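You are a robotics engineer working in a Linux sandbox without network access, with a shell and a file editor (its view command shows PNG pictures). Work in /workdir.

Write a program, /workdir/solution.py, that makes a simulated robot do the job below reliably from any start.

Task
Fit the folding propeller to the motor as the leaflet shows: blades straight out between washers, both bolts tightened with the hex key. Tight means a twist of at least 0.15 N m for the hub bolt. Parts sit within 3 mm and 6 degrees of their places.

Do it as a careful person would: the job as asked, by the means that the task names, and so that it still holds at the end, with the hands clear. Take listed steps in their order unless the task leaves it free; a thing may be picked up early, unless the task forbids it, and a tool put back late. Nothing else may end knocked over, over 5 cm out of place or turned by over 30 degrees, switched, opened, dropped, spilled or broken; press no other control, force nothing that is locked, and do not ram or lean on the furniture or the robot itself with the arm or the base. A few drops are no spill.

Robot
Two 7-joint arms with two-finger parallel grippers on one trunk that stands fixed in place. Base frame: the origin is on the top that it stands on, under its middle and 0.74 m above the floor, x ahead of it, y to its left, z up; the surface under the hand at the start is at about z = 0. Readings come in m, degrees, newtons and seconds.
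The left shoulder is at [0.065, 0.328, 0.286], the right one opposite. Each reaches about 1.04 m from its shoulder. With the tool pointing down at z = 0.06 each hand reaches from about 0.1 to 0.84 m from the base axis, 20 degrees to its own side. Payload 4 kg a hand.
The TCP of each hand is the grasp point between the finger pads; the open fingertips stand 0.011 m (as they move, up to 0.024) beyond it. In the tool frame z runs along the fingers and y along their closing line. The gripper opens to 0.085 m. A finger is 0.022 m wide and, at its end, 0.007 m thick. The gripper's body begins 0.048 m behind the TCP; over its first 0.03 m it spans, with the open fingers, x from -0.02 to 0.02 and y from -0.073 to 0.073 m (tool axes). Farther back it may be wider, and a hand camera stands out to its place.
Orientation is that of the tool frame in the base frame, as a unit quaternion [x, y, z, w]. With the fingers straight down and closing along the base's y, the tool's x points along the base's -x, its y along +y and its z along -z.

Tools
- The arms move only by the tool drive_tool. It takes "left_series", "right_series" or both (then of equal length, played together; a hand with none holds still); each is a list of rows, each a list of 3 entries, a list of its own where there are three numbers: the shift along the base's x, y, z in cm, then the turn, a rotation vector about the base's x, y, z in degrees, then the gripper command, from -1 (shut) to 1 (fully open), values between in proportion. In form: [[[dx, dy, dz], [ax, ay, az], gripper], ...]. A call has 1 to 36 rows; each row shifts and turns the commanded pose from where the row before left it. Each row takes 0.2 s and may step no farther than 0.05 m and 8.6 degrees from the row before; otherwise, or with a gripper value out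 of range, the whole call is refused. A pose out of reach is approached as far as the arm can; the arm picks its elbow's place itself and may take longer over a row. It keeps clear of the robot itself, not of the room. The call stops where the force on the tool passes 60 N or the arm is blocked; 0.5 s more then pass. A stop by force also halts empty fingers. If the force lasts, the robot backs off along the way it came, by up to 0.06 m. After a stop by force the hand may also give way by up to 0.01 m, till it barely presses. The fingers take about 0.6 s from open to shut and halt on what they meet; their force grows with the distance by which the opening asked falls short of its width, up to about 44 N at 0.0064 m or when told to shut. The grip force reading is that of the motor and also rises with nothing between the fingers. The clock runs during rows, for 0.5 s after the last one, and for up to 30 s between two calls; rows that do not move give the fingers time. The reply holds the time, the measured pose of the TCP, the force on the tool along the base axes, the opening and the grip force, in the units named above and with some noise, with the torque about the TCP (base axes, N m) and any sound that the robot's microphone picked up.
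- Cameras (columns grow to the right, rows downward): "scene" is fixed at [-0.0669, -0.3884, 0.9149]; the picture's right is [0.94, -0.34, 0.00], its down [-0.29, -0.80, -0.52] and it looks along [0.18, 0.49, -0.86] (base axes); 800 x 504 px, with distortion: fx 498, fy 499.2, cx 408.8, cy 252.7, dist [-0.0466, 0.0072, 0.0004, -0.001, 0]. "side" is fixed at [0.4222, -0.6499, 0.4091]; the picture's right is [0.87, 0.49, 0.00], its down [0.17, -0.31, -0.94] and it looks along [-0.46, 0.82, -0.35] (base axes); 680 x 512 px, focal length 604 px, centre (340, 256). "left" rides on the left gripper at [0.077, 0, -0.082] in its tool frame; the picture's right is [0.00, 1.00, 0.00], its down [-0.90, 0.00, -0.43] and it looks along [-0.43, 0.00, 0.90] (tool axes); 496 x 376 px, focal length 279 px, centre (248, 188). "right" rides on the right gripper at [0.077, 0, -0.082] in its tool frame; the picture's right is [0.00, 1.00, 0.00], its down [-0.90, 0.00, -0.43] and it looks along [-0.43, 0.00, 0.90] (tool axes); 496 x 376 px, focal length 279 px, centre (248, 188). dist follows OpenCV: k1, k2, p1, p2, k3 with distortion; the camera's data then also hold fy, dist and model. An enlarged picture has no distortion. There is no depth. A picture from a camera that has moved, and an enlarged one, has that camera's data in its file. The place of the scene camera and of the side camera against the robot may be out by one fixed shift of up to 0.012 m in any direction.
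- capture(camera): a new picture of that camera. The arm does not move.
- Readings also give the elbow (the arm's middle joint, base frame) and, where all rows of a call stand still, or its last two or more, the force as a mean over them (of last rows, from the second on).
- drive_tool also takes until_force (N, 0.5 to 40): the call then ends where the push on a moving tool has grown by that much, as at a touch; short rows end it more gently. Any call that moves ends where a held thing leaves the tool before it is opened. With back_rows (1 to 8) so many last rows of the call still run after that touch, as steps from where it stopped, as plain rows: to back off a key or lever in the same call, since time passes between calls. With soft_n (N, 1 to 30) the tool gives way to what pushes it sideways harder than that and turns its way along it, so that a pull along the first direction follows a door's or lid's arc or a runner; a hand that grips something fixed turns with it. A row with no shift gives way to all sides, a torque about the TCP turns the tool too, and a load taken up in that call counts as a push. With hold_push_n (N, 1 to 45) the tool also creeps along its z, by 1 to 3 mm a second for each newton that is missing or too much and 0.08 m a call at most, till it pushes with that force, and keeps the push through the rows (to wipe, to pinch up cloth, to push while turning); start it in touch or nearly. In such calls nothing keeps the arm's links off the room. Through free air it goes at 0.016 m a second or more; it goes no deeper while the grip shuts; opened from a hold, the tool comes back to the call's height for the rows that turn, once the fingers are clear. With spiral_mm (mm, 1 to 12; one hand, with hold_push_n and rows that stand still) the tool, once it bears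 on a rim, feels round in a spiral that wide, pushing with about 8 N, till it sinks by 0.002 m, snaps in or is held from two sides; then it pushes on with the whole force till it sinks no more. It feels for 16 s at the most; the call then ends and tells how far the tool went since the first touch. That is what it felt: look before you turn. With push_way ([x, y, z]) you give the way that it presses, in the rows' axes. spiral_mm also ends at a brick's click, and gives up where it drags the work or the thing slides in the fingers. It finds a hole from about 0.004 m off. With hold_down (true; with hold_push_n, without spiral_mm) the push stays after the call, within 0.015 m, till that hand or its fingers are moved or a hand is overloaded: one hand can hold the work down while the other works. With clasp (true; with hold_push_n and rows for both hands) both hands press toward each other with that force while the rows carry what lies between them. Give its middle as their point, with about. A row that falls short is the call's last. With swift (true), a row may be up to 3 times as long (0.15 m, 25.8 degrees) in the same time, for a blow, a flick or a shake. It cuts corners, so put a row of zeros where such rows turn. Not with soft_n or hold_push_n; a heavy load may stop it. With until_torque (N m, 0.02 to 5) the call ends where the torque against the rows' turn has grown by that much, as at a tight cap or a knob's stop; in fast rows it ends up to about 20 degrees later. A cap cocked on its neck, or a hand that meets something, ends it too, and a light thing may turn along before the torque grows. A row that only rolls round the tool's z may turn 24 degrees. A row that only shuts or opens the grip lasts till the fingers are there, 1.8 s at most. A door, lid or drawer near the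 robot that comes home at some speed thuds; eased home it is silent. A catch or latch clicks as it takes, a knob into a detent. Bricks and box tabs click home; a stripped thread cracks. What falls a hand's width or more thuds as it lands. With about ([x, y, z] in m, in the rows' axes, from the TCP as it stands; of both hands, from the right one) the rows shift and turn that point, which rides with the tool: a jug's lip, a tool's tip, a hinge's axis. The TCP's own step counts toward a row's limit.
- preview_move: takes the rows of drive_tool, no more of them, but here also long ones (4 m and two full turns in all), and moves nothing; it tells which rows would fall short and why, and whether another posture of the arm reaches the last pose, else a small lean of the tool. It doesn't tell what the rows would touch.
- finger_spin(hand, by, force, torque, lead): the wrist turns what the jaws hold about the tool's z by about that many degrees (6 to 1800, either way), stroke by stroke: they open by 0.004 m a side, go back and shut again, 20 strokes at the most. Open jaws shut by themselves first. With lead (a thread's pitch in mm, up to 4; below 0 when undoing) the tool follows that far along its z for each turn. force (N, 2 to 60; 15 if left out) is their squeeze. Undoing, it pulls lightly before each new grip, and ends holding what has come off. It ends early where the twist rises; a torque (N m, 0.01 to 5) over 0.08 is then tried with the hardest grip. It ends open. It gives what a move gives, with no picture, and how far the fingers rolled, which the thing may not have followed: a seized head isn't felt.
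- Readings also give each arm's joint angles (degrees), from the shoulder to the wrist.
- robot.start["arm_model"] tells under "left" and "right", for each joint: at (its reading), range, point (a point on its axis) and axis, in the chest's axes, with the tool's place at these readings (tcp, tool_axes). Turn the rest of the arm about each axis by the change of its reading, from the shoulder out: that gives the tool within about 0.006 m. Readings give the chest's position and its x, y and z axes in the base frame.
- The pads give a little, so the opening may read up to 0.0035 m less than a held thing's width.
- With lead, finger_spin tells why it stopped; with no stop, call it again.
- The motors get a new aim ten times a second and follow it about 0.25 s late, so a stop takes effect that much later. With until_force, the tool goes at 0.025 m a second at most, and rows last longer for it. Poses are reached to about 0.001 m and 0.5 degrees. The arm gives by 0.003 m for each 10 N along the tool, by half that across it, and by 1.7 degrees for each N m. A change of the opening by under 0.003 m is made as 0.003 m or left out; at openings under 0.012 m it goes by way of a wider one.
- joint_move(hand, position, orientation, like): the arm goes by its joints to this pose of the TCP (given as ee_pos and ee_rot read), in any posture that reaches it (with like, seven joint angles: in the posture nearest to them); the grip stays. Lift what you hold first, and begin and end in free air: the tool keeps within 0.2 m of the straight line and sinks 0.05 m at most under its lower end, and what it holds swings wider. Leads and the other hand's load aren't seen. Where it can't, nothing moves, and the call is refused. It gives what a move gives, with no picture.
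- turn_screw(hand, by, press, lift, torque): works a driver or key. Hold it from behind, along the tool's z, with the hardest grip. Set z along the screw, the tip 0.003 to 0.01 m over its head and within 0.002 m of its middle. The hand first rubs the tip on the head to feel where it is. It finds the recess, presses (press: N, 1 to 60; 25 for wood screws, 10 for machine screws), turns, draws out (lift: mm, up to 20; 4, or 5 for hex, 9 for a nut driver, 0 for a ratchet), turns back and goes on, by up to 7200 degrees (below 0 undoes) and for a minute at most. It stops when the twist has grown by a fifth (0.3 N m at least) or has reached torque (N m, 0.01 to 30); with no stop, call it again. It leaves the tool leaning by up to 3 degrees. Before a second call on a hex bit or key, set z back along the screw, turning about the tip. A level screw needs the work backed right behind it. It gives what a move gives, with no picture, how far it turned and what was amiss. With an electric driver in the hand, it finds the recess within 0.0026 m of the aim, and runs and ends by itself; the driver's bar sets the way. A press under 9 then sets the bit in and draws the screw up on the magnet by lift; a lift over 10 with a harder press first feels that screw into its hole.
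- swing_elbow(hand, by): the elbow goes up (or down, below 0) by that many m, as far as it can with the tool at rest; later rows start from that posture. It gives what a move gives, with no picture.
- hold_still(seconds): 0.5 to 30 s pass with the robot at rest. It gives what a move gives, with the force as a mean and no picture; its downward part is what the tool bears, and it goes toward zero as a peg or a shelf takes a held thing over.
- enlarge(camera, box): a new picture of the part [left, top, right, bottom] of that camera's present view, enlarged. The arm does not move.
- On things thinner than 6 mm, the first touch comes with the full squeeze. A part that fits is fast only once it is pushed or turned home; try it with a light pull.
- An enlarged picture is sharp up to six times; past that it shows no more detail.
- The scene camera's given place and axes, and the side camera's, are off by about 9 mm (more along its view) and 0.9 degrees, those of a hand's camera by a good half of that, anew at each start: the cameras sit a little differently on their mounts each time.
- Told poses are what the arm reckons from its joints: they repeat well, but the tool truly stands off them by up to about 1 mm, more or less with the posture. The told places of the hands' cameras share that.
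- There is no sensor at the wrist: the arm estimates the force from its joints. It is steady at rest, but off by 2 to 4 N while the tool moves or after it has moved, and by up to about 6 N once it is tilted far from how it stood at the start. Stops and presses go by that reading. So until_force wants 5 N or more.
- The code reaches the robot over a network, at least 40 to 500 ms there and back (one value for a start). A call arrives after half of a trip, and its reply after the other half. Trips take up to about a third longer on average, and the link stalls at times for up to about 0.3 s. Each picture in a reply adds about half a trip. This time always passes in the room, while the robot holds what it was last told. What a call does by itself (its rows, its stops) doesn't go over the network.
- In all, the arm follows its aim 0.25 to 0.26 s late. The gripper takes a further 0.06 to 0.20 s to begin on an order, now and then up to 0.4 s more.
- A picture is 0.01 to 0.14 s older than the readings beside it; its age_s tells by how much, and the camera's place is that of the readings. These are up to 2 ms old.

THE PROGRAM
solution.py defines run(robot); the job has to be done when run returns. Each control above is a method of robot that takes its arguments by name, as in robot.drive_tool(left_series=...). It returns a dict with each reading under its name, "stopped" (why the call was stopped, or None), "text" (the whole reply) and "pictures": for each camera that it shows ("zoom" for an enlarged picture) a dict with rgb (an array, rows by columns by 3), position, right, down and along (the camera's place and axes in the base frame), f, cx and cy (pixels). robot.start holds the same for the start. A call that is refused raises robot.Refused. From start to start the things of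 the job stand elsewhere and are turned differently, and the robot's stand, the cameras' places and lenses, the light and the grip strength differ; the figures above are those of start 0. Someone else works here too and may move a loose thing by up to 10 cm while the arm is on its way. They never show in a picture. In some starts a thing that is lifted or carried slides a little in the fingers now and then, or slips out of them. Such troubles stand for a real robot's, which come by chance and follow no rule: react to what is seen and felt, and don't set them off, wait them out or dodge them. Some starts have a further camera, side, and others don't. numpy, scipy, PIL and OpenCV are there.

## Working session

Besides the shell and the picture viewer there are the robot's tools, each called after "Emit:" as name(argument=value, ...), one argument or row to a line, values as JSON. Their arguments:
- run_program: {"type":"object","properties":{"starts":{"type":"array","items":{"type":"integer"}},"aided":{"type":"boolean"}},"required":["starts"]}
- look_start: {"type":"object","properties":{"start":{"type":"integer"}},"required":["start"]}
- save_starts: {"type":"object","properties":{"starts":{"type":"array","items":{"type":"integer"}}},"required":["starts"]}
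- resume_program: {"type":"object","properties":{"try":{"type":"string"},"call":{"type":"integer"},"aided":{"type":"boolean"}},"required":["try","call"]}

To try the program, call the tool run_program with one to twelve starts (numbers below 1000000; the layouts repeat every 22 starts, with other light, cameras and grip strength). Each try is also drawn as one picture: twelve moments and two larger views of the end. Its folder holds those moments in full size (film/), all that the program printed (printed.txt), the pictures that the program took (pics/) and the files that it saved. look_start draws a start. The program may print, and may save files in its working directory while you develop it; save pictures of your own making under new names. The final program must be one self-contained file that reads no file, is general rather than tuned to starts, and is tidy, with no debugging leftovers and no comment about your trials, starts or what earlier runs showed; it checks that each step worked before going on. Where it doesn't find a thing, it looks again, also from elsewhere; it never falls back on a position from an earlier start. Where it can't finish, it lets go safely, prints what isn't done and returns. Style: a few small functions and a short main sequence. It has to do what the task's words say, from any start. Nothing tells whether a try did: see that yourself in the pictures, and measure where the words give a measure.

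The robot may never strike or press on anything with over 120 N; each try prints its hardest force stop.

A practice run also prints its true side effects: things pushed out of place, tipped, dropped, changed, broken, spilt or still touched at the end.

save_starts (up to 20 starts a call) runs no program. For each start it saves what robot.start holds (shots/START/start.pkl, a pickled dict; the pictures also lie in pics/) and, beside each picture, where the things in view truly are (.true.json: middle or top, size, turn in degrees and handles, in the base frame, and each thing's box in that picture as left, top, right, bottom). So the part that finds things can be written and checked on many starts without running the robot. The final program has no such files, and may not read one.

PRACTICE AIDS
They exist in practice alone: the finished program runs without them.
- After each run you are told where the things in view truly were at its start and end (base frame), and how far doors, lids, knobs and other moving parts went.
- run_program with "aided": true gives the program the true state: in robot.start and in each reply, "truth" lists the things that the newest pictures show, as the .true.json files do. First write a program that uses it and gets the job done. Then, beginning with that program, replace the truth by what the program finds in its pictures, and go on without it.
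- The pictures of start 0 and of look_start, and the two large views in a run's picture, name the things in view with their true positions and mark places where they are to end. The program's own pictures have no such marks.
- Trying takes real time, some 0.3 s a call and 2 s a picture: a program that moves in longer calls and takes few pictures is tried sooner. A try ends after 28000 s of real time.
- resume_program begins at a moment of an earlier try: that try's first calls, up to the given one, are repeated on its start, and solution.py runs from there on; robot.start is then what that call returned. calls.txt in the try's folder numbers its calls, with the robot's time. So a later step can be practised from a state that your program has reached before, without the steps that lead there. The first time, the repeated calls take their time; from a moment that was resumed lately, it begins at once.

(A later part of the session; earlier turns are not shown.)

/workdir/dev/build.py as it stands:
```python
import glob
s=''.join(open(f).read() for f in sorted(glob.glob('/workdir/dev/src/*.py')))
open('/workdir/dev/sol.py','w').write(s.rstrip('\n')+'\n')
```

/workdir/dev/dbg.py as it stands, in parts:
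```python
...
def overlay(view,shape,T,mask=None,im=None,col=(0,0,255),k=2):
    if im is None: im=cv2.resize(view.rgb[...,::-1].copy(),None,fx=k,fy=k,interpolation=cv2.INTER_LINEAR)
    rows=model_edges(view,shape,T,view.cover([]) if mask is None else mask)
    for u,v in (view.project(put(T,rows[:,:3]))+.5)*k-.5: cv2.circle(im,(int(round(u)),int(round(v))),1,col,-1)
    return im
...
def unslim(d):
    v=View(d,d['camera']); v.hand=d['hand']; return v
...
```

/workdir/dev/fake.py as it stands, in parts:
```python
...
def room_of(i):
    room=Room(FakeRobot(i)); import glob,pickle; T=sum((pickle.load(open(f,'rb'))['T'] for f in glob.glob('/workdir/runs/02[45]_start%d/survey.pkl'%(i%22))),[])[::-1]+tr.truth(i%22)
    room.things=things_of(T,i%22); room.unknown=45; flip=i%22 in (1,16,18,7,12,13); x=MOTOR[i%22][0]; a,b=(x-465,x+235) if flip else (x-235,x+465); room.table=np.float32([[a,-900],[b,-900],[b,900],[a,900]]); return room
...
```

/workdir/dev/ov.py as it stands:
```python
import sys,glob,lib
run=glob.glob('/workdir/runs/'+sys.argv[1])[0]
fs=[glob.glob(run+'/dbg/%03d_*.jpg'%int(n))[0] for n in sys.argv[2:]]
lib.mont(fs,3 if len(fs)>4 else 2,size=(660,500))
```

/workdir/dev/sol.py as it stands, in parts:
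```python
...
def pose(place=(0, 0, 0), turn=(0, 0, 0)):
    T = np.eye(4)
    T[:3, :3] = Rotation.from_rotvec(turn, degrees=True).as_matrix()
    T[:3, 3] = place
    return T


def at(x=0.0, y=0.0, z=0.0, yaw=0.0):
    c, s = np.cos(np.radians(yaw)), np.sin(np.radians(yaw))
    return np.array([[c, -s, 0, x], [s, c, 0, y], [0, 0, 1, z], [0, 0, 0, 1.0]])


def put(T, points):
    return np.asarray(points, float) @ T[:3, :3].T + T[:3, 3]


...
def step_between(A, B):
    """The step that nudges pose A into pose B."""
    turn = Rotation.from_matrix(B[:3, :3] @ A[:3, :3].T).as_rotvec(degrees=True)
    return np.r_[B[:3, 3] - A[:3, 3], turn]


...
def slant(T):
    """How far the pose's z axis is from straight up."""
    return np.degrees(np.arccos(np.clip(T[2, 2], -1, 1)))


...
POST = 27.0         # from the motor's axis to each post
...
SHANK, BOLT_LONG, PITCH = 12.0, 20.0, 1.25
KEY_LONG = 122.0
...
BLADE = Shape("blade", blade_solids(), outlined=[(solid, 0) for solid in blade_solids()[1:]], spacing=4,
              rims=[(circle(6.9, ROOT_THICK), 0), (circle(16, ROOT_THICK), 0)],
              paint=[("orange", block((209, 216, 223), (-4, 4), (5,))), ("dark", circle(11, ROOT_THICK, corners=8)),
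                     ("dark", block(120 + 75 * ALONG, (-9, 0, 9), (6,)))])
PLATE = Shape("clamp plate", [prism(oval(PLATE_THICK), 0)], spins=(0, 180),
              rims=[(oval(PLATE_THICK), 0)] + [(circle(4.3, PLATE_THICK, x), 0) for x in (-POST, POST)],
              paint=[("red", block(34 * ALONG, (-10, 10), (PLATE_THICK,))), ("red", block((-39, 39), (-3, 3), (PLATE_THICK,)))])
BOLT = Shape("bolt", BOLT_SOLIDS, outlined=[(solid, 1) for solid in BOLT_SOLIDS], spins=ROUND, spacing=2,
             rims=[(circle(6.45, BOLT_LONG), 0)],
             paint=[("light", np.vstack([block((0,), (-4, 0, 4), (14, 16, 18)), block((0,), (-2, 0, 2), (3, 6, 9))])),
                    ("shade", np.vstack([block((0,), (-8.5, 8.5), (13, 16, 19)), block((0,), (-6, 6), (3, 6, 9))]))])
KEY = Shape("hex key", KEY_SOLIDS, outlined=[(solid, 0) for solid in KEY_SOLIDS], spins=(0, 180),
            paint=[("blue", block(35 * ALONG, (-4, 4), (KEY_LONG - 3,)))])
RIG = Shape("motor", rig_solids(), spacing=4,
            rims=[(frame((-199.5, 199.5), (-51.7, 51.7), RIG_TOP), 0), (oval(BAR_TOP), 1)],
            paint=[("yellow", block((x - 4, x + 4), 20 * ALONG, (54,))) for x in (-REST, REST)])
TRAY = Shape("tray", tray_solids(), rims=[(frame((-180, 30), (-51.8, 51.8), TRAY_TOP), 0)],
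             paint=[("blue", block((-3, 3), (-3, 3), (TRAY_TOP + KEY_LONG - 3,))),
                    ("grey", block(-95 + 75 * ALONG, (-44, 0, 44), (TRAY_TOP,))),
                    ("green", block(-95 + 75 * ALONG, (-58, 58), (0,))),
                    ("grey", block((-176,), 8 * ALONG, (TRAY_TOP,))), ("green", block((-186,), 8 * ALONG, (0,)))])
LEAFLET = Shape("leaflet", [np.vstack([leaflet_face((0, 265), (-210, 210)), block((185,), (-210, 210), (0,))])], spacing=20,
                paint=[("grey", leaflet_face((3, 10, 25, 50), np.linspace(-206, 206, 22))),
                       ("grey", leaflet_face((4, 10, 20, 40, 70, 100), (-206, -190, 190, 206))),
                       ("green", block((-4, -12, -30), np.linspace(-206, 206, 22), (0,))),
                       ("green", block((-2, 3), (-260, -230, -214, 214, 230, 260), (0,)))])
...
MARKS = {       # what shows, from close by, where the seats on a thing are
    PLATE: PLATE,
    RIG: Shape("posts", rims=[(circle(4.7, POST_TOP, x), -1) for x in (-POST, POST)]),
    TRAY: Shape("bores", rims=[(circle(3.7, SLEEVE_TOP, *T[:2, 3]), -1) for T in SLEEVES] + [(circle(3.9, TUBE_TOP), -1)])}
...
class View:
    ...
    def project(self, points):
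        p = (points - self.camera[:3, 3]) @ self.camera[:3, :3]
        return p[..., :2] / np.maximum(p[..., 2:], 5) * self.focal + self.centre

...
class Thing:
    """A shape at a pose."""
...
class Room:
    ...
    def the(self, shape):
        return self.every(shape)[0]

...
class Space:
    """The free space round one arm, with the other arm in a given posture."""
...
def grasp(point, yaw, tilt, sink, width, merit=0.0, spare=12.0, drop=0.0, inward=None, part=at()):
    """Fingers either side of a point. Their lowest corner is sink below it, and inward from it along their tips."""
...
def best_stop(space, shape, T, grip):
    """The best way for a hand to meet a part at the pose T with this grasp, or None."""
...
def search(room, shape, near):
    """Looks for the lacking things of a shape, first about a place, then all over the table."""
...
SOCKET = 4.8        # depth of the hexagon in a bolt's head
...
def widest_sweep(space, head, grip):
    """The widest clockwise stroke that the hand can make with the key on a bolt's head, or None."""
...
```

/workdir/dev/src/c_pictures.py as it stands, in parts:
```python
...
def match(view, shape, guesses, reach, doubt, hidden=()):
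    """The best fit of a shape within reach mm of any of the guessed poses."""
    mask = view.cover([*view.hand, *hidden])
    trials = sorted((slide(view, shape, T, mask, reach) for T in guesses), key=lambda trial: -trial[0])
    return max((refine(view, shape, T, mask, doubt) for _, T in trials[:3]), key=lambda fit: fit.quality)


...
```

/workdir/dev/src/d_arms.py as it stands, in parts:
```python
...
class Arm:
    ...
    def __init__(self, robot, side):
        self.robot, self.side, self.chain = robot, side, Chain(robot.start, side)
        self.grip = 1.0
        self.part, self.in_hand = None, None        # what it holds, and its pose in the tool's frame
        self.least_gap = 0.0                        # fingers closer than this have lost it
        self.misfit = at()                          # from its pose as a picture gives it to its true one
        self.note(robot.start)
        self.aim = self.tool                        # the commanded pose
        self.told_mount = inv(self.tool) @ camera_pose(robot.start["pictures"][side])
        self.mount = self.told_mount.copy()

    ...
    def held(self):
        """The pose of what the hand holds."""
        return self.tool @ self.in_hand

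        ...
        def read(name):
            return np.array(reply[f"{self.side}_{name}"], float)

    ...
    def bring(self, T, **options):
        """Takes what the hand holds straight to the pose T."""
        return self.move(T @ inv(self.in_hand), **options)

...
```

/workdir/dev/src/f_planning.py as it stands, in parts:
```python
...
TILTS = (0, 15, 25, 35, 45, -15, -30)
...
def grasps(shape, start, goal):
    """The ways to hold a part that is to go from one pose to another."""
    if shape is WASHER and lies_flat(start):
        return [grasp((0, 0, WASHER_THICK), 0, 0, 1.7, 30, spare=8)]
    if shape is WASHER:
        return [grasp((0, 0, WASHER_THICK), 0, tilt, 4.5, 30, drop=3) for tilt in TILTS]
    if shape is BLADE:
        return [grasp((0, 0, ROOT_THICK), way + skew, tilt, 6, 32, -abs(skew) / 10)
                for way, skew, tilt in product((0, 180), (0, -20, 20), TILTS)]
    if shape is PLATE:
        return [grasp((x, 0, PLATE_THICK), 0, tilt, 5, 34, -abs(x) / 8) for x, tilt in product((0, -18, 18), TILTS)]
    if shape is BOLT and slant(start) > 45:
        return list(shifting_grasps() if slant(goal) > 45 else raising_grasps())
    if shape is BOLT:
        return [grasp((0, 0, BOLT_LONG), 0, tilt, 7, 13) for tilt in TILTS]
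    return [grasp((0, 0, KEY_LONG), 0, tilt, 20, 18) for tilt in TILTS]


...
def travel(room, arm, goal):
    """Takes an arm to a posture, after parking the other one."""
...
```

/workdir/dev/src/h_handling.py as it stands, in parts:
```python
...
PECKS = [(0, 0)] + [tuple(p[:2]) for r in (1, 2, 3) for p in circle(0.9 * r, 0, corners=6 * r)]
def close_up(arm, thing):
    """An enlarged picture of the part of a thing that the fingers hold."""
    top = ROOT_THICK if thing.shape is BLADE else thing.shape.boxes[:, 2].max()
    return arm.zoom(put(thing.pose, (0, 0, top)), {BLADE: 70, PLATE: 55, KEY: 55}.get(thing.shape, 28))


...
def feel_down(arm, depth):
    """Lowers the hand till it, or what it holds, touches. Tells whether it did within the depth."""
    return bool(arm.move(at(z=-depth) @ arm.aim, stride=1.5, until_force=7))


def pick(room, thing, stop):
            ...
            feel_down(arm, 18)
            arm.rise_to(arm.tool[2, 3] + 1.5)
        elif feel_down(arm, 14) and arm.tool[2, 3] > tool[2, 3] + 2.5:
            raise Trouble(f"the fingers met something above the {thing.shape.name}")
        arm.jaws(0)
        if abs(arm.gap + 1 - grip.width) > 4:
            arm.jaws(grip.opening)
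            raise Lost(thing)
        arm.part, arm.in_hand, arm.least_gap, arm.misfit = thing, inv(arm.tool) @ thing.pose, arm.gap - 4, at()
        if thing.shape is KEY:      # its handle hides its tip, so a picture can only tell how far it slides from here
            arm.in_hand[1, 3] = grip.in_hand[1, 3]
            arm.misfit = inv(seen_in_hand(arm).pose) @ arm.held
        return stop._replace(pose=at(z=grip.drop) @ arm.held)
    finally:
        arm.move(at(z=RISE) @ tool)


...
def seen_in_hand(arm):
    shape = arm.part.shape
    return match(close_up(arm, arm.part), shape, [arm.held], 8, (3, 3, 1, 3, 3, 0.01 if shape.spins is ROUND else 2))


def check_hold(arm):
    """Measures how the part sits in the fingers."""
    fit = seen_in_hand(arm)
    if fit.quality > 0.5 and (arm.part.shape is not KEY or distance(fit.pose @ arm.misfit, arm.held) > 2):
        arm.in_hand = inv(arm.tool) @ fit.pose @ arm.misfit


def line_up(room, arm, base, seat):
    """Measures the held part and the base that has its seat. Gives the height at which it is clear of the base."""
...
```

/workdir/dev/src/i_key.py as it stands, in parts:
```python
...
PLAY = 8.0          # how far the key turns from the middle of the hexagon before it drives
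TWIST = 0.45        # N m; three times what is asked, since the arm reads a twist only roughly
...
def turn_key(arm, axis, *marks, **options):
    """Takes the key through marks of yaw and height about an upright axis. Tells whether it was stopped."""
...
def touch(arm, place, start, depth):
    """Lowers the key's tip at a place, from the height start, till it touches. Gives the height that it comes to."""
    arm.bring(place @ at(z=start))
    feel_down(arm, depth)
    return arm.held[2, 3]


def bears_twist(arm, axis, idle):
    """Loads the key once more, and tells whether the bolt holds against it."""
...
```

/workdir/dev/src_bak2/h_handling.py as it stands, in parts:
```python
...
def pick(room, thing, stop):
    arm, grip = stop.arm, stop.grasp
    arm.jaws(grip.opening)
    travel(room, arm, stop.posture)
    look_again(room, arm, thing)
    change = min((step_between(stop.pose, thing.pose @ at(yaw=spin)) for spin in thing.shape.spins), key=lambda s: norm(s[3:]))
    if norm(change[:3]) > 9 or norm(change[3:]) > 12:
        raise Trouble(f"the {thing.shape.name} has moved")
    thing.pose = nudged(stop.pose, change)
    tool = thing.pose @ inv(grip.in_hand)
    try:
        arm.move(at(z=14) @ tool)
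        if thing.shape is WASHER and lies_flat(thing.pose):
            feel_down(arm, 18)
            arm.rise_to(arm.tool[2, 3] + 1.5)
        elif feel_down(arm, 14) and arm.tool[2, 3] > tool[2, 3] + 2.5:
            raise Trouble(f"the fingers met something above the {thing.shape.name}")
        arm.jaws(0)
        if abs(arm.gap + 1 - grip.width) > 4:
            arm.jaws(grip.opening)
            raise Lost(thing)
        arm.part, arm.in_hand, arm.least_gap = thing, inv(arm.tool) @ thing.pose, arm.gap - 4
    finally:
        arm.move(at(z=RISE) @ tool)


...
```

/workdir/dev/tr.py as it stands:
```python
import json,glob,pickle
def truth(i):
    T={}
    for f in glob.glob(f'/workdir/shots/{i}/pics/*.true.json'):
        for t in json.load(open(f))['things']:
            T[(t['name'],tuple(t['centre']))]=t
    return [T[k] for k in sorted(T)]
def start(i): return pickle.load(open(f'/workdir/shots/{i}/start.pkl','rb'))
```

```bash
cd /workdir; wc -l runs/028_start9/trace.txt; head -40 runs/028_start9/trace.txt | cut -c1-150; echo ...; grep -n "!!" -B8 runs/028_start9/trace.txt | cut -c1-150 | head -30
```

```text
98 runs/028_start9/trace.txt
[259] STEP 9 key cpu 1
[259]  pick hex key l m-3.6 t15 yaw-90 at [145. 150.   5.] w 18 30.0
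[263]    #1 look_again hex key q0.84 n127 [ 0.3  0.  -0.  -0.   0.   0.4] TRUE-seen [-0.4 -0.1  0. ] yaw -0.3 tilt 0.0
[265]    feel False short -0.1 F [1. 0. 1.] 
[267]    #2 seen_in_hand hex key q0.99 n72 [-0.4 -3.5 -0.9 -1.4  0.3  0. ] TRUE-seen [-0.8  1.   0.5] yaw -0.4 tilt 0.0
[268]    gap 18.1
[268]  tighten 180 -0.0
[270]    aside 20
[272]    #3 seen_in_hand hex key q0.87 n71 [ 2.  -1.5  1.6 -0.8 -1.  -0.2] TRUE-seen [-1.9  0.9 -1.3] yaw -0.0 tilt 0.0
[273]    #4 line_up clamp plate q0.67 n84 [1.3 0.2 0.  0.  0.  0.2] TRUE-seen [-2.9  0.1  0. ] yaw -0.1 tilt 0.0
[276]    feel True short 8.9 F [ 0. -1. -0.] z 76.9
[279]    feel False short -0.4 F [1. 0. 0.] z 82.5
[282]    feel False short 0.8 F [-1.  4.  3.] z 76.5
[283]    turn False yaw 172 z 76.4 M 0.03 F [1. 1. 3.] gap 18.1
[287]    feel False short 2.4 F [0. 2. 7.] z 76.3
[288]    turn False yaw 173 z 76.2 M 0.16 F [1. 2. 3.] gap 18.1
[292]    feel True short 5.5 F [-1.  0.  1.] z 76.5
[293]    turn False yaw 172 z 76.5 M 0.01 F [ 2.  0. -1.] gap 18.1
[297]    feel False short 2.4 F [1. 2. 5.] z 76.3
[298]    turn False yaw 172 z 76.3 M -0.01 F [2. 2. 3.] gap 18.1
[302]    feel True short 2.8 F [1. 1. 0.] z 76.5
[303]    turn False yaw 172 z 76.6 M 0.03 F [2. 1. 0.] gap 18.1
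[307]    feel False short 2.5 F [-0.  1.  5.] z 76.4
[308]    turn False yaw 172 z 76.2 M 0.13 F [2. 3. 6.] gap 18.1
[312]    feel False short 2.4 F [ 0. -0.  4.] z 76.2
[313]    turn False yaw 172 z 76.6 M 0.05 F [1. 1. 0.] gap 18.1
[317]    feel False short 2.9 F [0. 1. 6.] z 76.5
[318]    turn False yaw 172 z 75.9 M 0.08 F [2. 3. 5.] gap 18.1
[322]    feel False short 2.6 F [0. 2. 4.] z 76.5
[323]    turn False yaw 172 z 76.2 M -0.10 F [2. 1. 3.] gap 18.1
[327]    feel False short 2.4 F [0. 1. 5.] z 76.3
[328]    turn False yaw 172 z 76.5 M -0.12 F [2. 1. 1.] gap 18.1
[332]    feel False short 2.6 F [-0. -0.  5.] z 76.3
[333]    turn False yaw 173 z 76.1 M -0.03 F [1. 2. 5.] gap 18.1
[337]    feel False short 2.6 F [-1.  1.  6.] z 76.3
[338]    turn False yaw 173 z 76.1 M 0.10 F [1. 3. 4.] gap 18.1
[342]    feel False short 2.6 F [-2. -0.  4.] z 76.3
[343]    turn False yaw 172 z 76.0 M 0.02 F [1. 2. 3.] gap 18.1
[347]    feel True short 5.6 F [-0. -0.  1.] z 76.6
[348]    turn False yaw 172 z 76.6 M -0.06 F [ 1.  2. -1.] gap 18.1
...
88-[468]    turn False yaw 172 z 54.7 M 0.02 F [ 1.  1. -1.] gap 18.4
89-[472]    feel False short 1.3 F [ 3.  1. -0.] z 54.2
90-[473]    turn False yaw 172 z 55.7 M 0.20 F [ 2.  2. -2.] gap 18.4
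91-[477]    feel False short 1.5 F [3. 1. 1.] z 53.1
92-[478]    turn False yaw 172 z 53.3 M 0.04 F [ 1.  1. -2.] gap 18.4
93-[482]    feel True short 3.0 F [0. 0. 0.] z 53.5
94-[483]    turn False yaw 172 z 53.2 M 0.06 F [ 2.  2. -2.] gap 18.4
95-[487] STOPPED drive_tool stopped in row 3 (left hand): the held thing left the tool; the commanded pose is now the measured one
96:[487] !! in feel_down : a hex key is lost
97-[488] search hex key [ 195. -227.  150.]
98:[571] !! in search : a hex key is nowhere to be seen
```

View /workdir/runs/028_start9/film.png

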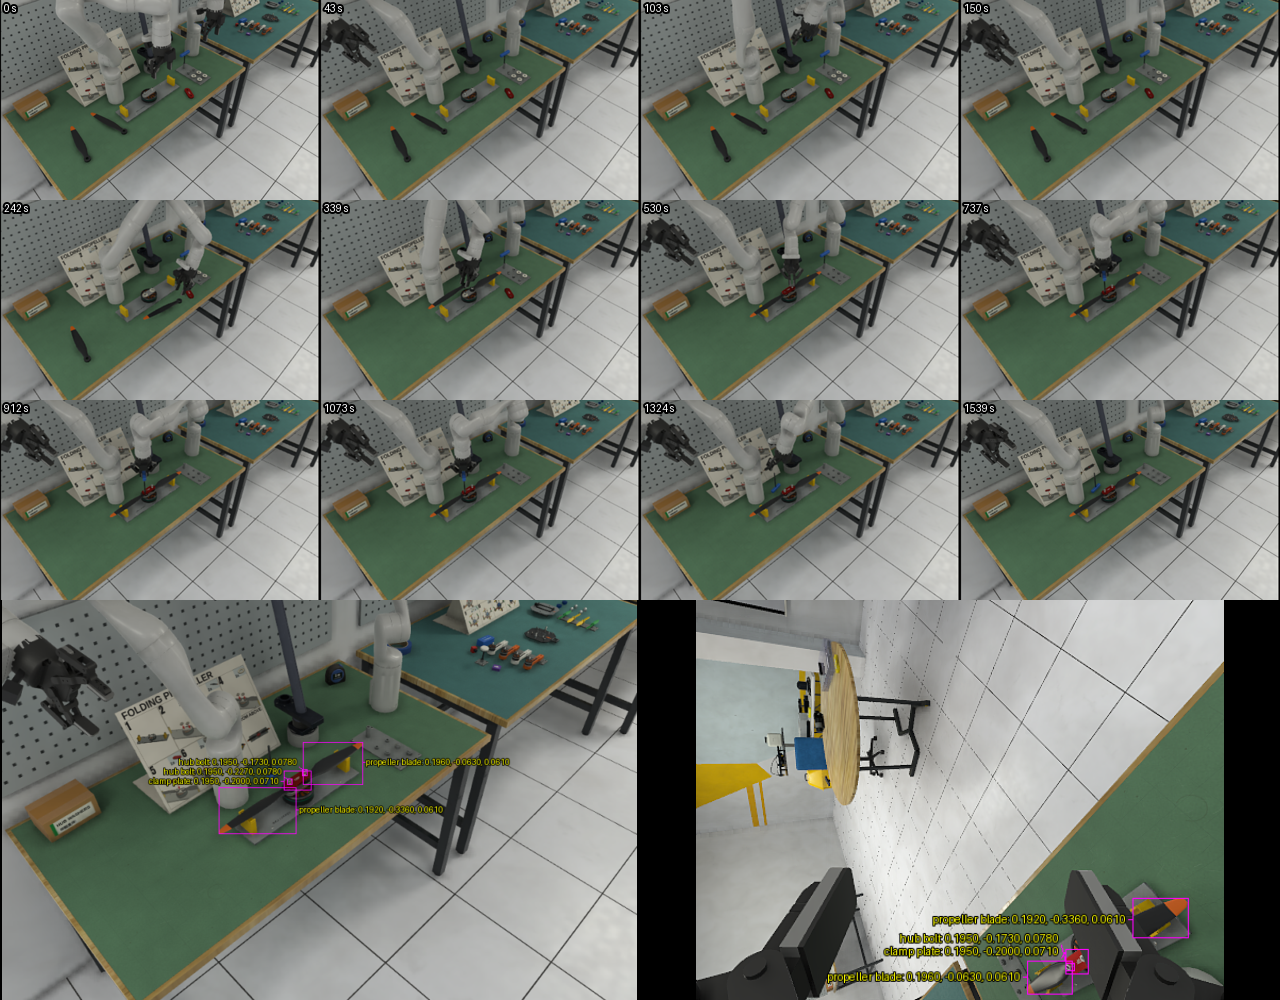

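```bash
cd /workdir/dev; cat > k1.py <<'EOF'
from fake import *
import sol,sys,time
def visible(grip):
    cam=put(inv(grip.in_hand),(77,0,-82)); out=[]
    for z in np.arange(0,100):
        p=np.array([0,0,z]); t=(KEY_LONG-18+2-z)/(cam[2]-z); out.append(abs((p+t*(cam-p))[0])>39+1.5)
    return sum(out)
G={(t,x):grasp((x,0,KEY_LONG),0,t,20,18) for t,x in ((15,0),(0,-15),(0,-22),(-8,-8),(-15,0),(-15,-10),(-25,0),(10,-28))}
print({k:visible(g) for k,g in G.items()})
for i in (0,3,1,7,8,9,19):
    room=room_of(i); rig=room.the(RIG); key=room.the(KEY)
    room.things=[t for t in room.things if t.shape in (RIG,TRAY,KEY,LEAFLET)]
    room.things+=[Thing(BLADE,rig.pose@at(yaw=y)@at(POST,0,54.5)) for y in (0,180)]+[Thing(PLATE,rig.pose@at(z=67))]
    bolts=[Thing(BOLT,rig.pose@at(x,0,68)) for x in (-POST,POST)]; room.things+=bolts
    print('layout',i)
    for k,grip in G.items():
        s=''
        for arm in room.arms:
            space=Space(room,arm,without=key); stop=best_stop(space,KEY,key.pose,grip)
            if stop:
                sw=[widest_sweep(space,b.pose@at(z=BOLT_LONG-SOCKET-4),grip) for b in bolts]
                s+=f"  {arm.side[0]} pick {stop.merit-grip.merit:.1f} "+' '.join('%d/%.1f'%(w.angle,w.merit) if w else '-' for w in sw)
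        print('  ',k,s)
EOF
time python3 k1.py; cd ..; python3 dev/ov.py 028_start9 1 2
```

```text
{(15, 0): np.int64(0), (0, -15): np.int64(26), (0, -22): np.int64(36), (-8, -8): np.int64(40), (-15, 0): np.int64(48), (-15, -10): np.int64(57), (-25, 0): np.int64(68), (10, -28): np.int64(9)}
layout 0
   (15, 0)   l pick -0.0 120/-6.8 -  r pick -0.2 180/-0.0 -
   (0, -15)   l pick -0.2 180/-3.7 -  r pick -1.3 180/-2.9 60/-0.2
   (0, -22)   l pick -0.2 180/-3.8 60/-4.7  r pick -1.0 180/-3.2 60/-0.0
   (-8, -8)   l pick -0.2 180/-3.8 60/-4.1  r pick -0.0 180/-2.9 60/-0.0
   (-15, 0)   l pick -0.0 180/-3.8 60/-3.4  r pick -0.0 180/-4.1 60/-0.0
   (-15, -10)   l pick -0.0 180/-3.7 120/-6.4  r pick -0.0 180/-4.4 120/-5.8
   (-25, 0)   l pick -0.0 180/-4.6 120/-7.0  r pick -0.0 120/-2.9 60/-0.0
   (10, -28)   l pick -0.0 60/-5.6 -  r pick -1.0 180/-3.7 60/-0.9
layout 3
   (15, 0)   r pick -0.3 - 60/-4.5
   (0, -15)   r pick -0.0 - 180/-3.7
   (0, -22)   r pick -0.0 60/-4.3 180/-3.8
   (-8, -8)   r pick -0.0 60/-3.9 180/-3.8
   (-15, 0)   r pick -0.0 60/-3.8 180/-4.1
   (-15, -10)   r pick -0.0 120/-5.4 180/-4.0
   (-25, 0)   r pick -0.0 120/-4.9 180/-4.5
   (10, -28)   r pick -0.3 - 60/-4.4
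layout 1
   (15, 0)   l pick -1.0 60/-6.4 -
   (0, -15)   l pick -1.2 180/-4.0 -
   (0, -22)   l pick -0.9 180/-4.1 -
   (-8, -8)   l pick -0.0 180/-4.2 60/-6.6
   (-15, 0)   l pick -0.0 180/-4.6 60/-5.7
   (-15, -10)   l pick -0.0 180/-4.4 60/-3.7
   (-25, 0)   l pick -0.0 180/-5.8 60/-2.9
   (10, -28)   l pick -0.8 - -
layout 7
   (15, 0)   l pick -0.9 - 180/-0.0  r pick -0.0 - 60/-6.7
   (0, -15)   l pick -2.7 - 180/-3.5  r pick -0.7 - 180/-4.0
   (0, -22)   l pick -2.4 60/-0.7 180/-3.5  r pick -0.7 - 180/-4.3
   (-8, -8)   l pick -1.4 60/-0.8 180/-4.4  r pick -0.3 60/-6.6 180/-4.6
   (-15, 0)   l pick -0.3 60/-0.2 180/-4.6  r pick -0.2 60/-5.9 180/-5.2
   (-15, -10)   l pick -0.0 60/-0.0 180/-4.9  r pick -0.2 60/-4.0 180/-5.0
   (-25, 0)   l pick -0.0 60/-0.0 120/-3.2  r pick -1.3 60/-3.0 180/-5.6
   (10, -28)   l pick -2.8 - 180/-4.0  r pick -0.0 - 60/-6.7
layout 8
   (15, 0)   l pick -0.3 180/-0.4 180/-0.0  r pick -0.0 120/-6.6 180/-6.5
   (0, -15)   l pick -2.3 180/-0.4 180/-0.0  r pick -0.2 180/-3.7 180/-2.9
   (0, -22)   l pick -2.0 180/-0.5 180/-0.3  r pick -0.2 180/-3.7 180/-2.9
   (-8, -8)   l pick -1.0 180/-0.7 180/-0.1  r pick -0.2 180/-3.6 180/-2.9
   (-15, 0)   l pick -0.0 120/-3.0 180/-0.8  r pick -0.2 180/-3.6 180/-2.9
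   (-15, -10)   l pick -0.0 120/-3.5 180/-1.5  r pick -0.2 180/-3.5 180/-2.8
   (-25, 0)   l pick -0.0 60/-0.0 120/-4.1  r pick -0.9 180/-4.0 180/-2.8
   (10, -28)   l pick -2.4 180/-0.3 180/-0.0  r pick -0.0 60/-4.4 180/-3.7
layout 9
   (15, 0)   l pick -2.3 180/-0.0 180/-0.0  r pick -0.0 180/-6.5 180/-5.6
   (0, -15)   l pick -3.8 180/-0.1 180/-0.0  r pick -0.4 180/-3.0 180/-1.8
   (0, -22)   l pick -3.6 180/-0.3 180/-0.0  r pick -0.3 180/-3.0 180/-1.9
   (-8, -8)   l pick -2.8 180/-0.1 180/-0.0  r pick -0.2 180/-3.0 180/-1.9
   (-15, 0)   l pick -1.9 180/-1.0 180/-0.0  r pick -0.2 180/-3.0 180/-2.0
   (-15, -10)   l pick -1.5 180/-1.6 180/-0.0  r pick -0.2 180/-2.8 180/-1.9
   (-25, 0)   l pick -0.1 120/-4.3 180/-2.3  r pick -0.0 180/-2.8 180/-2.0
   (10, -28)   l pick -4.2 180/-0.0 180/-0.0  r pick -0.0 180/-3.8 180/-2.7
layout 19
   (15, 0)   l pick -0.3 180/-4.9 120/-3.9
   (0, -15)   l pick -2.6 180/-1.8 180/-3.0
   (0, -22)   l pick -2.4 180/-1.8 180/-3.0
   (-8, -8)   l pick -1.3 180/-1.9 180/-3.0
   (-15, 0)   l pick -0.3 180/-2.0 180/-3.0
   (-15, -10)   l pick -0.0 180/-1.9 180/-2.8
   (-25, 0)   l pick -0.0 180/-2.0 180/-3.2
   (10, -28)   l pick -2.3 180/-2.7 180/-3.8
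real	0m40.540s
user	0m40.062s
sys	0m0.379s
```

View /tmp/a.png

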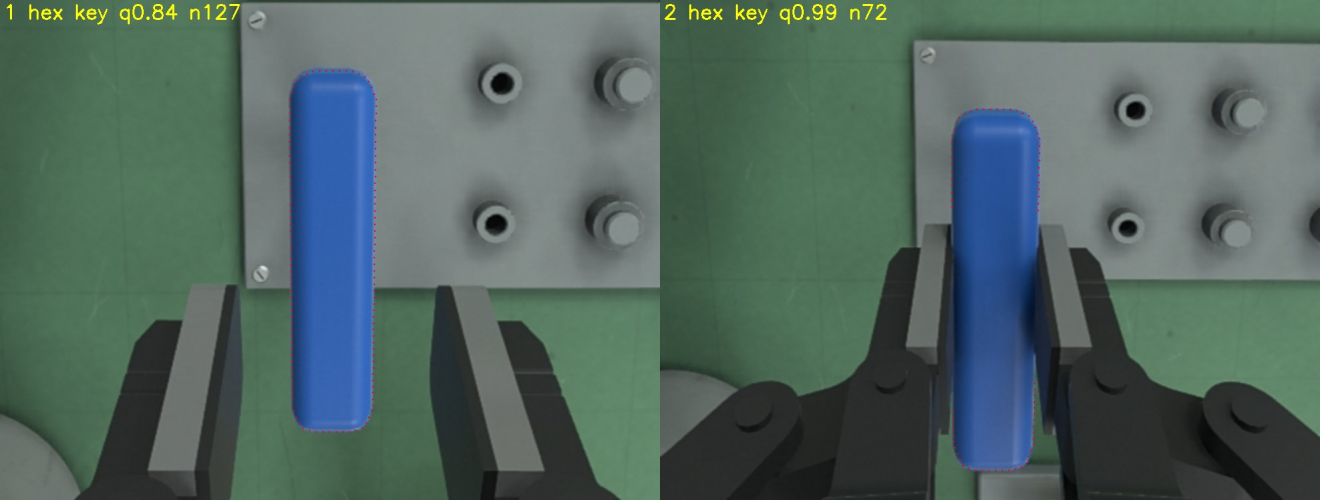

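```bash
cd /workdir/dev; cat > ed.py <<'EOF'
def sub(f,a,b,n=1):
    f='/workdir/dev/src/'+f; s=open(f).read(); assert s.count(a)>=1,(f,a); open(f,'w').write(s.replace(a,b) if n==0 else s.replace(a,b,n))
def fn(f,name,new):
    """replace a top-level def/class"""
    import re
    f='/workdir/dev/src/'+f; s=open(f).read()
    m=re.search(r'^(def|class) '+name+r'\b.*?(?=\n\n\n|\n*\Z)',s,re.S|re.M); assert m,(f,name)
    new=new.strip('\n')
    s=s[:m.start()]+new+s[m.end():] if new else s[:m.start()]+s[m.end()+3:]
    open(f,'w').write(s)
EOF
python3 - <<'EOF'
from ed import *
sub('d_arms.py','''        self.misfit = at()                          # from its pose as a picture gives it to its true one
''','')
sub('h_handling.py','''        arm.part, arm.in_hand, arm.least_gap, arm.misfit = thing, inv(arm.tool) @ thing.pose, arm.gap - 4, at()
        if thing.shape is KEY:      # its handle hides its tip, so a picture can only tell how far it slides from here
            arm.in_hand[1, 3] = grip.in_hand[1, 3]
            arm.misfit = inv(seen_in_hand(arm).pose) @ arm.held
''','''        arm.part, arm.in_hand, arm.least_gap = thing, inv(arm.tool) @ thing.pose, arm.gap - 4
''')
fn('h_handling.py','seen_in_hand','')
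fn('h_handling.py','check_hold','''
def check_hold(arm):
    """Measures how the part sits in the fingers."""
    shape = arm.part.shape
    fit = match(close_up(arm, arm.part), shape, [arm.held], 8, (3, 3, 1, 3, 3, 0.01 if shape.spins is ROUND else 2))
    if fit.quality > 0.5:
        arm.in_hand = inv(arm.tool) @ fit.pose
''')
sub('f_planning.py','''    return [grasp((0, 0, KEY_LONG), 0, tilt, 20, 18) for tilt in TILTS]''','''    return [grasp((x, 0, KEY_LONG), 0, tilt, 20, 18) for x, tilt in TIP_IN_SIGHT]''')
sub('f_planning.py','''LYING = ''','''TIP_IN_SIGHT = ((0, -15), (-10, -15), (-8, -8), (0, -25))       # place along the key's handle, and tilt
LYING = ''')
fn('i_key.py','tighten','''
def stroke(arm, axis, angle, top):
    """One clockwise stroke on a head whose top is at that height. Gives the tip's height and whether the twist rose."""
    z = touch(arm, axis, top + 2, SOCKET + 4)
    if not 0.6 < top - z < SOCKET + 2:
        return z, False
    inside = top - z > 3
    stopped = turn_key(arm, axis, (-angle - PLAY, z + 0.3 if inside else z - 2.2), until_torque=TWIST)
    if not (inside or stopped):
        feel_down(arm, 4)
        z = arm.held[2, 3]
    return z, stopped


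def feel_head(room, arm, sweep):
    """Finds a bolt by eye and by touch. Gives its axis, and the heights at which the key meets the plate and the head."""
    plate = room.the(PLATE)
    seat, free = inv(plate.pose) @ sweep.pose, plate.pose[2, 3] + PLATE_THICK + 17
    travel(room, arm, sweep.posture)
    line_up(room, arm, plate, at(z=14) @ seat)
    axis = plate.pose @ seat
    inward, axis[2, 3] = (plate.pose - axis)[:2, 3] / POST, 0
    arm.bring(at(*POST * inward, free) @ axis)
    floor = touch(arm, at(*POST * inward) @ axis, free - 12, 12)
    arm.bring(at(*POST * inward, floor + 19) @ axis)
    top = touch(arm, at(*5.5 * inward) @ axis, floor + 19, 15)
    arm.bring(at(*5.5 * inward, top + 3) @ axis)
    return axis, floor, top


def tighten(room, arm, sweep):
    """Drives one bolt home stroke by stroke. Tells whether it is down on the plate and tight."""
    axis, floor, top = feel_head(room, arm, sweep)
    home, misses, idle = floor + BOLT_LONG - SHANK, 0, arm.moment[2]
    for _ in range(60):
        if top < home - 2 or misses == 19:
            break
        aim = axis @ at(*PECKS[misses])
        z, stopped = stroke(arm, aim, sweep.angle, top)
        if stopped:
            return bears_twist(arm, aim, idle) and arm.held[2, 3] < home - SOCKET + 1.5
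        misses += 1
        if top - z > 3:
            top, axis, misses = z + SOCKET - sweep.angle / 360 * PITCH, aim @ at(*(inv(aim) @ arm.held)[:2, 3] / 2), 0
        turn_key(arm, axis, *back)
    return False
''')
EOF
```

```text
(no output)
```

```bash
cd /workdir/dev; python3 - <<'EOF'
from ed import *
fn('i_key.py','stroke','')
fn('i_key.py','tighten','''
def tighten(room, arm, sweep):
    """Drives one bolt home stroke by stroke. Tells whether it is down on the plate and tight."""
    axis, floor, top = feel_head(room, arm, sweep)
    lowest, misses = floor + BOLT_LONG - SHANK - SOCKET, 0
    for _ in range(60):
        aim = axis @ at(*PECKS[misses])
        z, idle = touch(arm, aim, top + 2, SOCKET + 5), arm.moment[2]
        if z < max(lowest, top - SOCKET) - 2 or misses == 19:
            break
        if top - z > 0.6:
            inside, off_aim = top - z > 3, (inv(axis) @ arm.held)[:2, 3]
            if turn_key(arm, aim, (-sweep.angle - PLAY, z + 0.3 if inside else z - 2.2), until_torque=TWIST):
                return bears_twist(arm, aim, idle) and arm.held[2, 3] < lowest + 1.5
            if not inside:
                feel_down(arm, 4)
                z = arm.held[2, 3]
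            if top - z > 3:
                top, axis, misses = z + SOCKET - sweep.angle / 360 * PITCH, axis @ at(*off_aim / 2), -1
            turn_key(arm, axis, (-sweep.angle, z + 0.3), (-sweep.angle, top + 3), (0, top + 3))
        else:
            arm.bring(aim @ at(z=top + 3))
        misses += 1
    return False
''')
EOF
python3 build.py
```

```text
(no output)
```

Emit:
resume_program(
  try="027_start9",
  call=259,
  aided=true,
)

```text
start 9: the program ran to its end; ended at 1117 s after 224 calls; force stops 0; side effects: none; picture: runs/029_start9/film.png
truly, at the start (base frame, m): propeller blade middle [0.175, -0.471, 0.007], turned -169.0 degrees; nylon washer middle [0.295, 0.125, 0.016], turned 90.0 degrees; nylon washer middle [0.248, 0.125, 0.016], turned 90.0 degrees; propeller blade middle [0.183, -0.648, 0.007], turned 168.0 degrees; nylon washer middle [0.295, 0.175, 0.016], turned 90.0 degrees; nylon washer middle [0.248, 0.175, 0.016], turned 90.0 degrees; clamp plate middle [0.324, -0.004, 0.004], turned -25.0 degrees; hub bolt middle [0.205, 0.125, 0.015], turned 90.0 degrees; hub bolt middle [0.205, 0.175, 0.015], turned 90.0 degrees; t-handle hex key middle [0.145, 0.15, 0.066], turned 90.0 degrees
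truly, at the end (base frame, m): propeller blade middle [0.196, -0.064, 0.061], turned 90.0 degrees; propeller blade middle [0.195, -0.337, 0.061], turned -90.0 degrees; clamp plate middle [0.195, -0.2, 0.07], turned 90.0 degrees; hub bolt middle [0.195, -0.173, 0.072], turned -125.0 degrees; hub bolt middle [0.195, -0.227, 0.072], turned -147.0 degrees
```

```bash
cd /workdir; grep -v "^\[[0-9]*\]    turn False" runs/029_start9/trace.txt | cut -c1-140 | awk 'NR<=14 || /tight|bears|turn True|#|set|!!/' ; tail -4 runs/029_start9/trace.txt| cut -c1-140; python3 dev/ov.py 029_start9 2 3 6 7
```

```text
[259] STEP 9 key cpu 1
[259]  pick hex key l m-10.9 t-8 yaw90 at [145. 150.   5.] w 18 30.0
[262]    #1 look_again hex key q0.87 n113 [ 0.8 -0.2 -0.   0.   0.   0.1] TRUE-seen [-0.9  0.2  0. ] yaw 0.1 tilt 0.0
[264]    feel False short -0.1 F [2. 0. 1.] 
[266]    gap 18.1
[266]  tighten 180 -0.1
[271]    #2 check_hold hex key q0.92 n90 [ 1.1 -1.6  0.3 -0.4 -0.7  0.1] TRUE-seen [-0.5  0.   0.4] yaw 0.2 tilt 0.0
[272]    #3 line_up clamp plate q0.92 n128 [-1.   1.3 -0.   0.   0.  -0. ] TRUE-seen [-0.7 -1.   0. ] yaw 0.2 tilt 0.0
[275]    feel True short 6.6 F [0. 0. 2.] z 74.6
[278]    feel True short 9.7 F [-0.  1.  1.] z 88.3
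[281]    feel True short 8.0 F [0. 0. 1.] z 88.4
[284]    feel True short 7.8 F [1. 0. 1.] z 88.2
[287]    feel True short 7.7 F [-0.  0.  1.] z 88.2
[290]    feel True short 7.7 F [0. 2. 1.] z 88.2
[347]    turn True yaw -155 z 77.5 M -0.08 F [ 2.  2. -0.] gap 18.1
[349]   bears True
[349]  tight True
[350]  tighten 180 -0.0
[353]    #4 check_hold hex key q0.90 n93 [-0.5 -0.6 -0.8 -0.4  0.6  0.2] TRUE-seen [-0.2 -0.3  1. ] yaw -0.2 tilt 1.0
[354]    #5 line_up clamp plate q0.82 n107 [ 0.4  0.2 -0.   0.  -0.   0.2] TRUE-seen [-0.  -1.2 -1. ] yaw -0.0 tilt 0.0
[425]    turn True yaw -59 z 76.6 M 0.05 F [ 0.  2. -1.] gap 18.1
[427]   bears True
[427]  tight True
[428]  set l m-10.9 t-8 yaw90 at [146. 150.   5.]
[431]    #6 check_hold hex key q0.95 n86 [ 0.6  0.8  0.8  0.9 -0.  -0. ] TRUE-seen [-0.2 -0.1 -0.6] yaw 0.1 tilt 1.0
[432]    #7 line_up bores q1.00 n39 [ 1.5 -1.   0.  -0.   0.  -0. ] 
[437]    #8 check_hold hex key q0.89 n88 [-0.2 -0.3  0.1 -0.2  0.1 -0.1] TRUE-seen [-0.7  0.5 -1. ] yaw 0.2 tilt 0.0
[438]    #9 line_up bores q1.00 n39 [ 0.2 -0.   0.  -0.   0.  -0. ] 
[461]    #10 check_hold hex key q0.91 n86 [ 0.1 -0.  -0.  -0.  -0.  -0.1] TRUE-seen [-1.  -0.3 -0.4] yaw -0.1 tilt 0.0
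[462]    #11 line_up bores q1.00 n39 [-0.1  0.2  0.  -0.   0.  -0. ] 
[479]    #12 look_again hex key q0.89 n115 [-1.2  0.9 -0.   0.   0.  -0.3] TRUE-seen [-1.3  0.1  0. ] yaw 0.4 tilt 0.0
[470]    feel True short 41.4 F [-0. -0. -1.] z 45.4
[473]    feel True short 41.5 F [ 0.  0. -0.] z 45.5
[476]    feel True short 1.3 F [ 1. -0.  0.] z 5.3
[479]    #12 look_again hex key q0.89 n115 [-1.2  0.9 -0.   0.   0.  -0.3] TRUE-seen [-1.3  0.1  0. ] yaw 0.4 tilt 0.0
```

View /tmp/a.png

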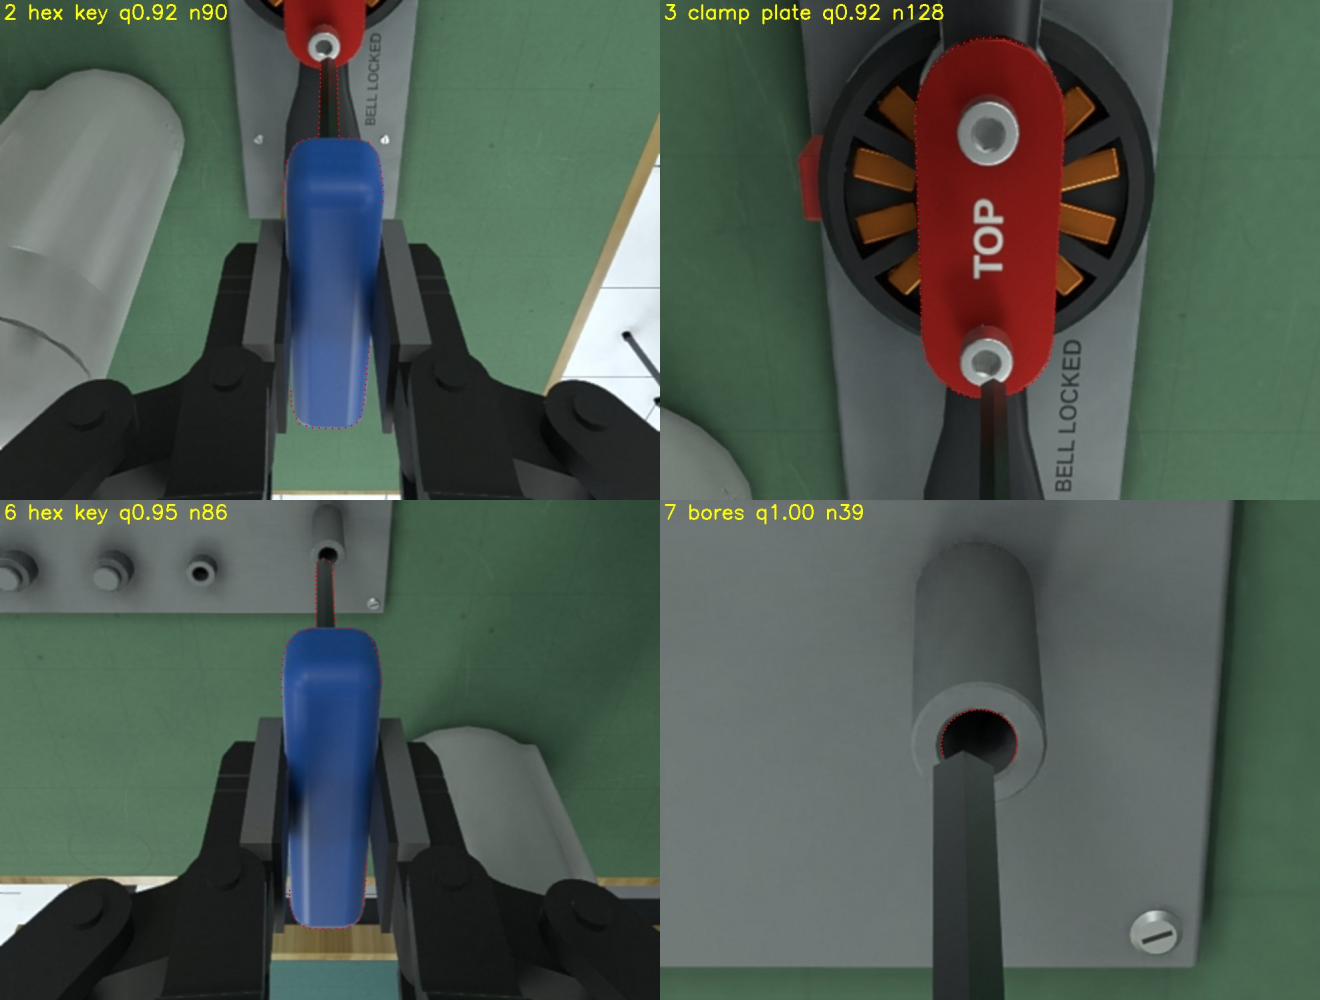

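```bash
cd /workdir/dev; cat > k2.py <<'EOF'
import sol,dbg,pickle,glob,sys
from sol import *
def load(run,n):
    d=pickle.load(open(glob.glob(f'/workdir/runs/{run}/dbg/{n:03d}_*.pkl')[0],'rb')); return dbg.unslim(d['view']),d
ims=[]
for a,b in ((8,9),(10,11),(2,3)):
    va,da=load('029_start9',a); vb,db=load('029_start9',b)
    T=da['fit'][0]; print(a,'key',T[:3,3].round(2),'base',db['fit'][0][:3,3].round(2),'cam',step_between(va.camera,vb.camera).round(2), 'slant %.2f'%slant(T))
    im=dbg.overlay(vb,KEY,T,k=2); im=dbg.overlay(vb,MARKS[TRAY] if a>2 else PLATE,db['fit'][0],im=im,col=(0,255,0))
    c=(vb.project(T[:3,3])*2).astype(int); ims.append(im[c[1]-150:c[1]+100,c[0]-110:c[0]+110])
    im=dbg.overlay(va,KEY,T,k=6); c=(va.project(T[:3,3])*6).astype(int); ims.append(im[c[1]-150:c[1]+100,c[0]-110:c[0]+110])
cv2.imwrite('/tmp/a.png',cv2.resize(np.hstack(ims),None,fx=1.2,fy=1.2))
EOF
python3 k2.py; grep -A3 "drive_tool" /workdir/runs/029_start9/calls.txt | sed -n 1,2p | cut -c1-300; grep -E "^ *(43[3-9]|47[0-7])\b" /workdir/runs/029_start9/calls.txt | cut -c1-200
```

```text
8 key [147.6  148.24  52.96] base [145.66 149.36  -0.14] cam [-0.    0.1  -0.1   0.01  0.02 -0.  ] slant 0.24
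10 key [147.92 148.09  53.44] base [145.57 149.57  -0.14] cam [-0.1   0.1  -0.    0.01  0.02 -0.01] slant 0.23
2 key [ 197.14 -227.34  101.56] base [ 195.68 -198.99   66.98] cam [ 0.   -0.    0.1  -0.01  0.   -0.  ] slant 0.66
1 1.3 s drive_tool
2 3.3 s drive_tool
433 1044.8 s drive_tool
434 1046.5 s drive_tool
435 1047.5 s drive_tool
436 1048.6 s drive_tool
437 1048.9 s enlarge
438 1049.4 s enlarge
439 1050.6 s drive_tool
470 1088.7 s drive_tool
471 1089.7 s drive_tool
472 1090.8 s drive_tool
473 1092.4 s drive_tool
474 1093.5 s drive_tool
475 1094.5 s drive_tool
476 1101.5 s drive_tool
477 1102.7 s drive_tool
```

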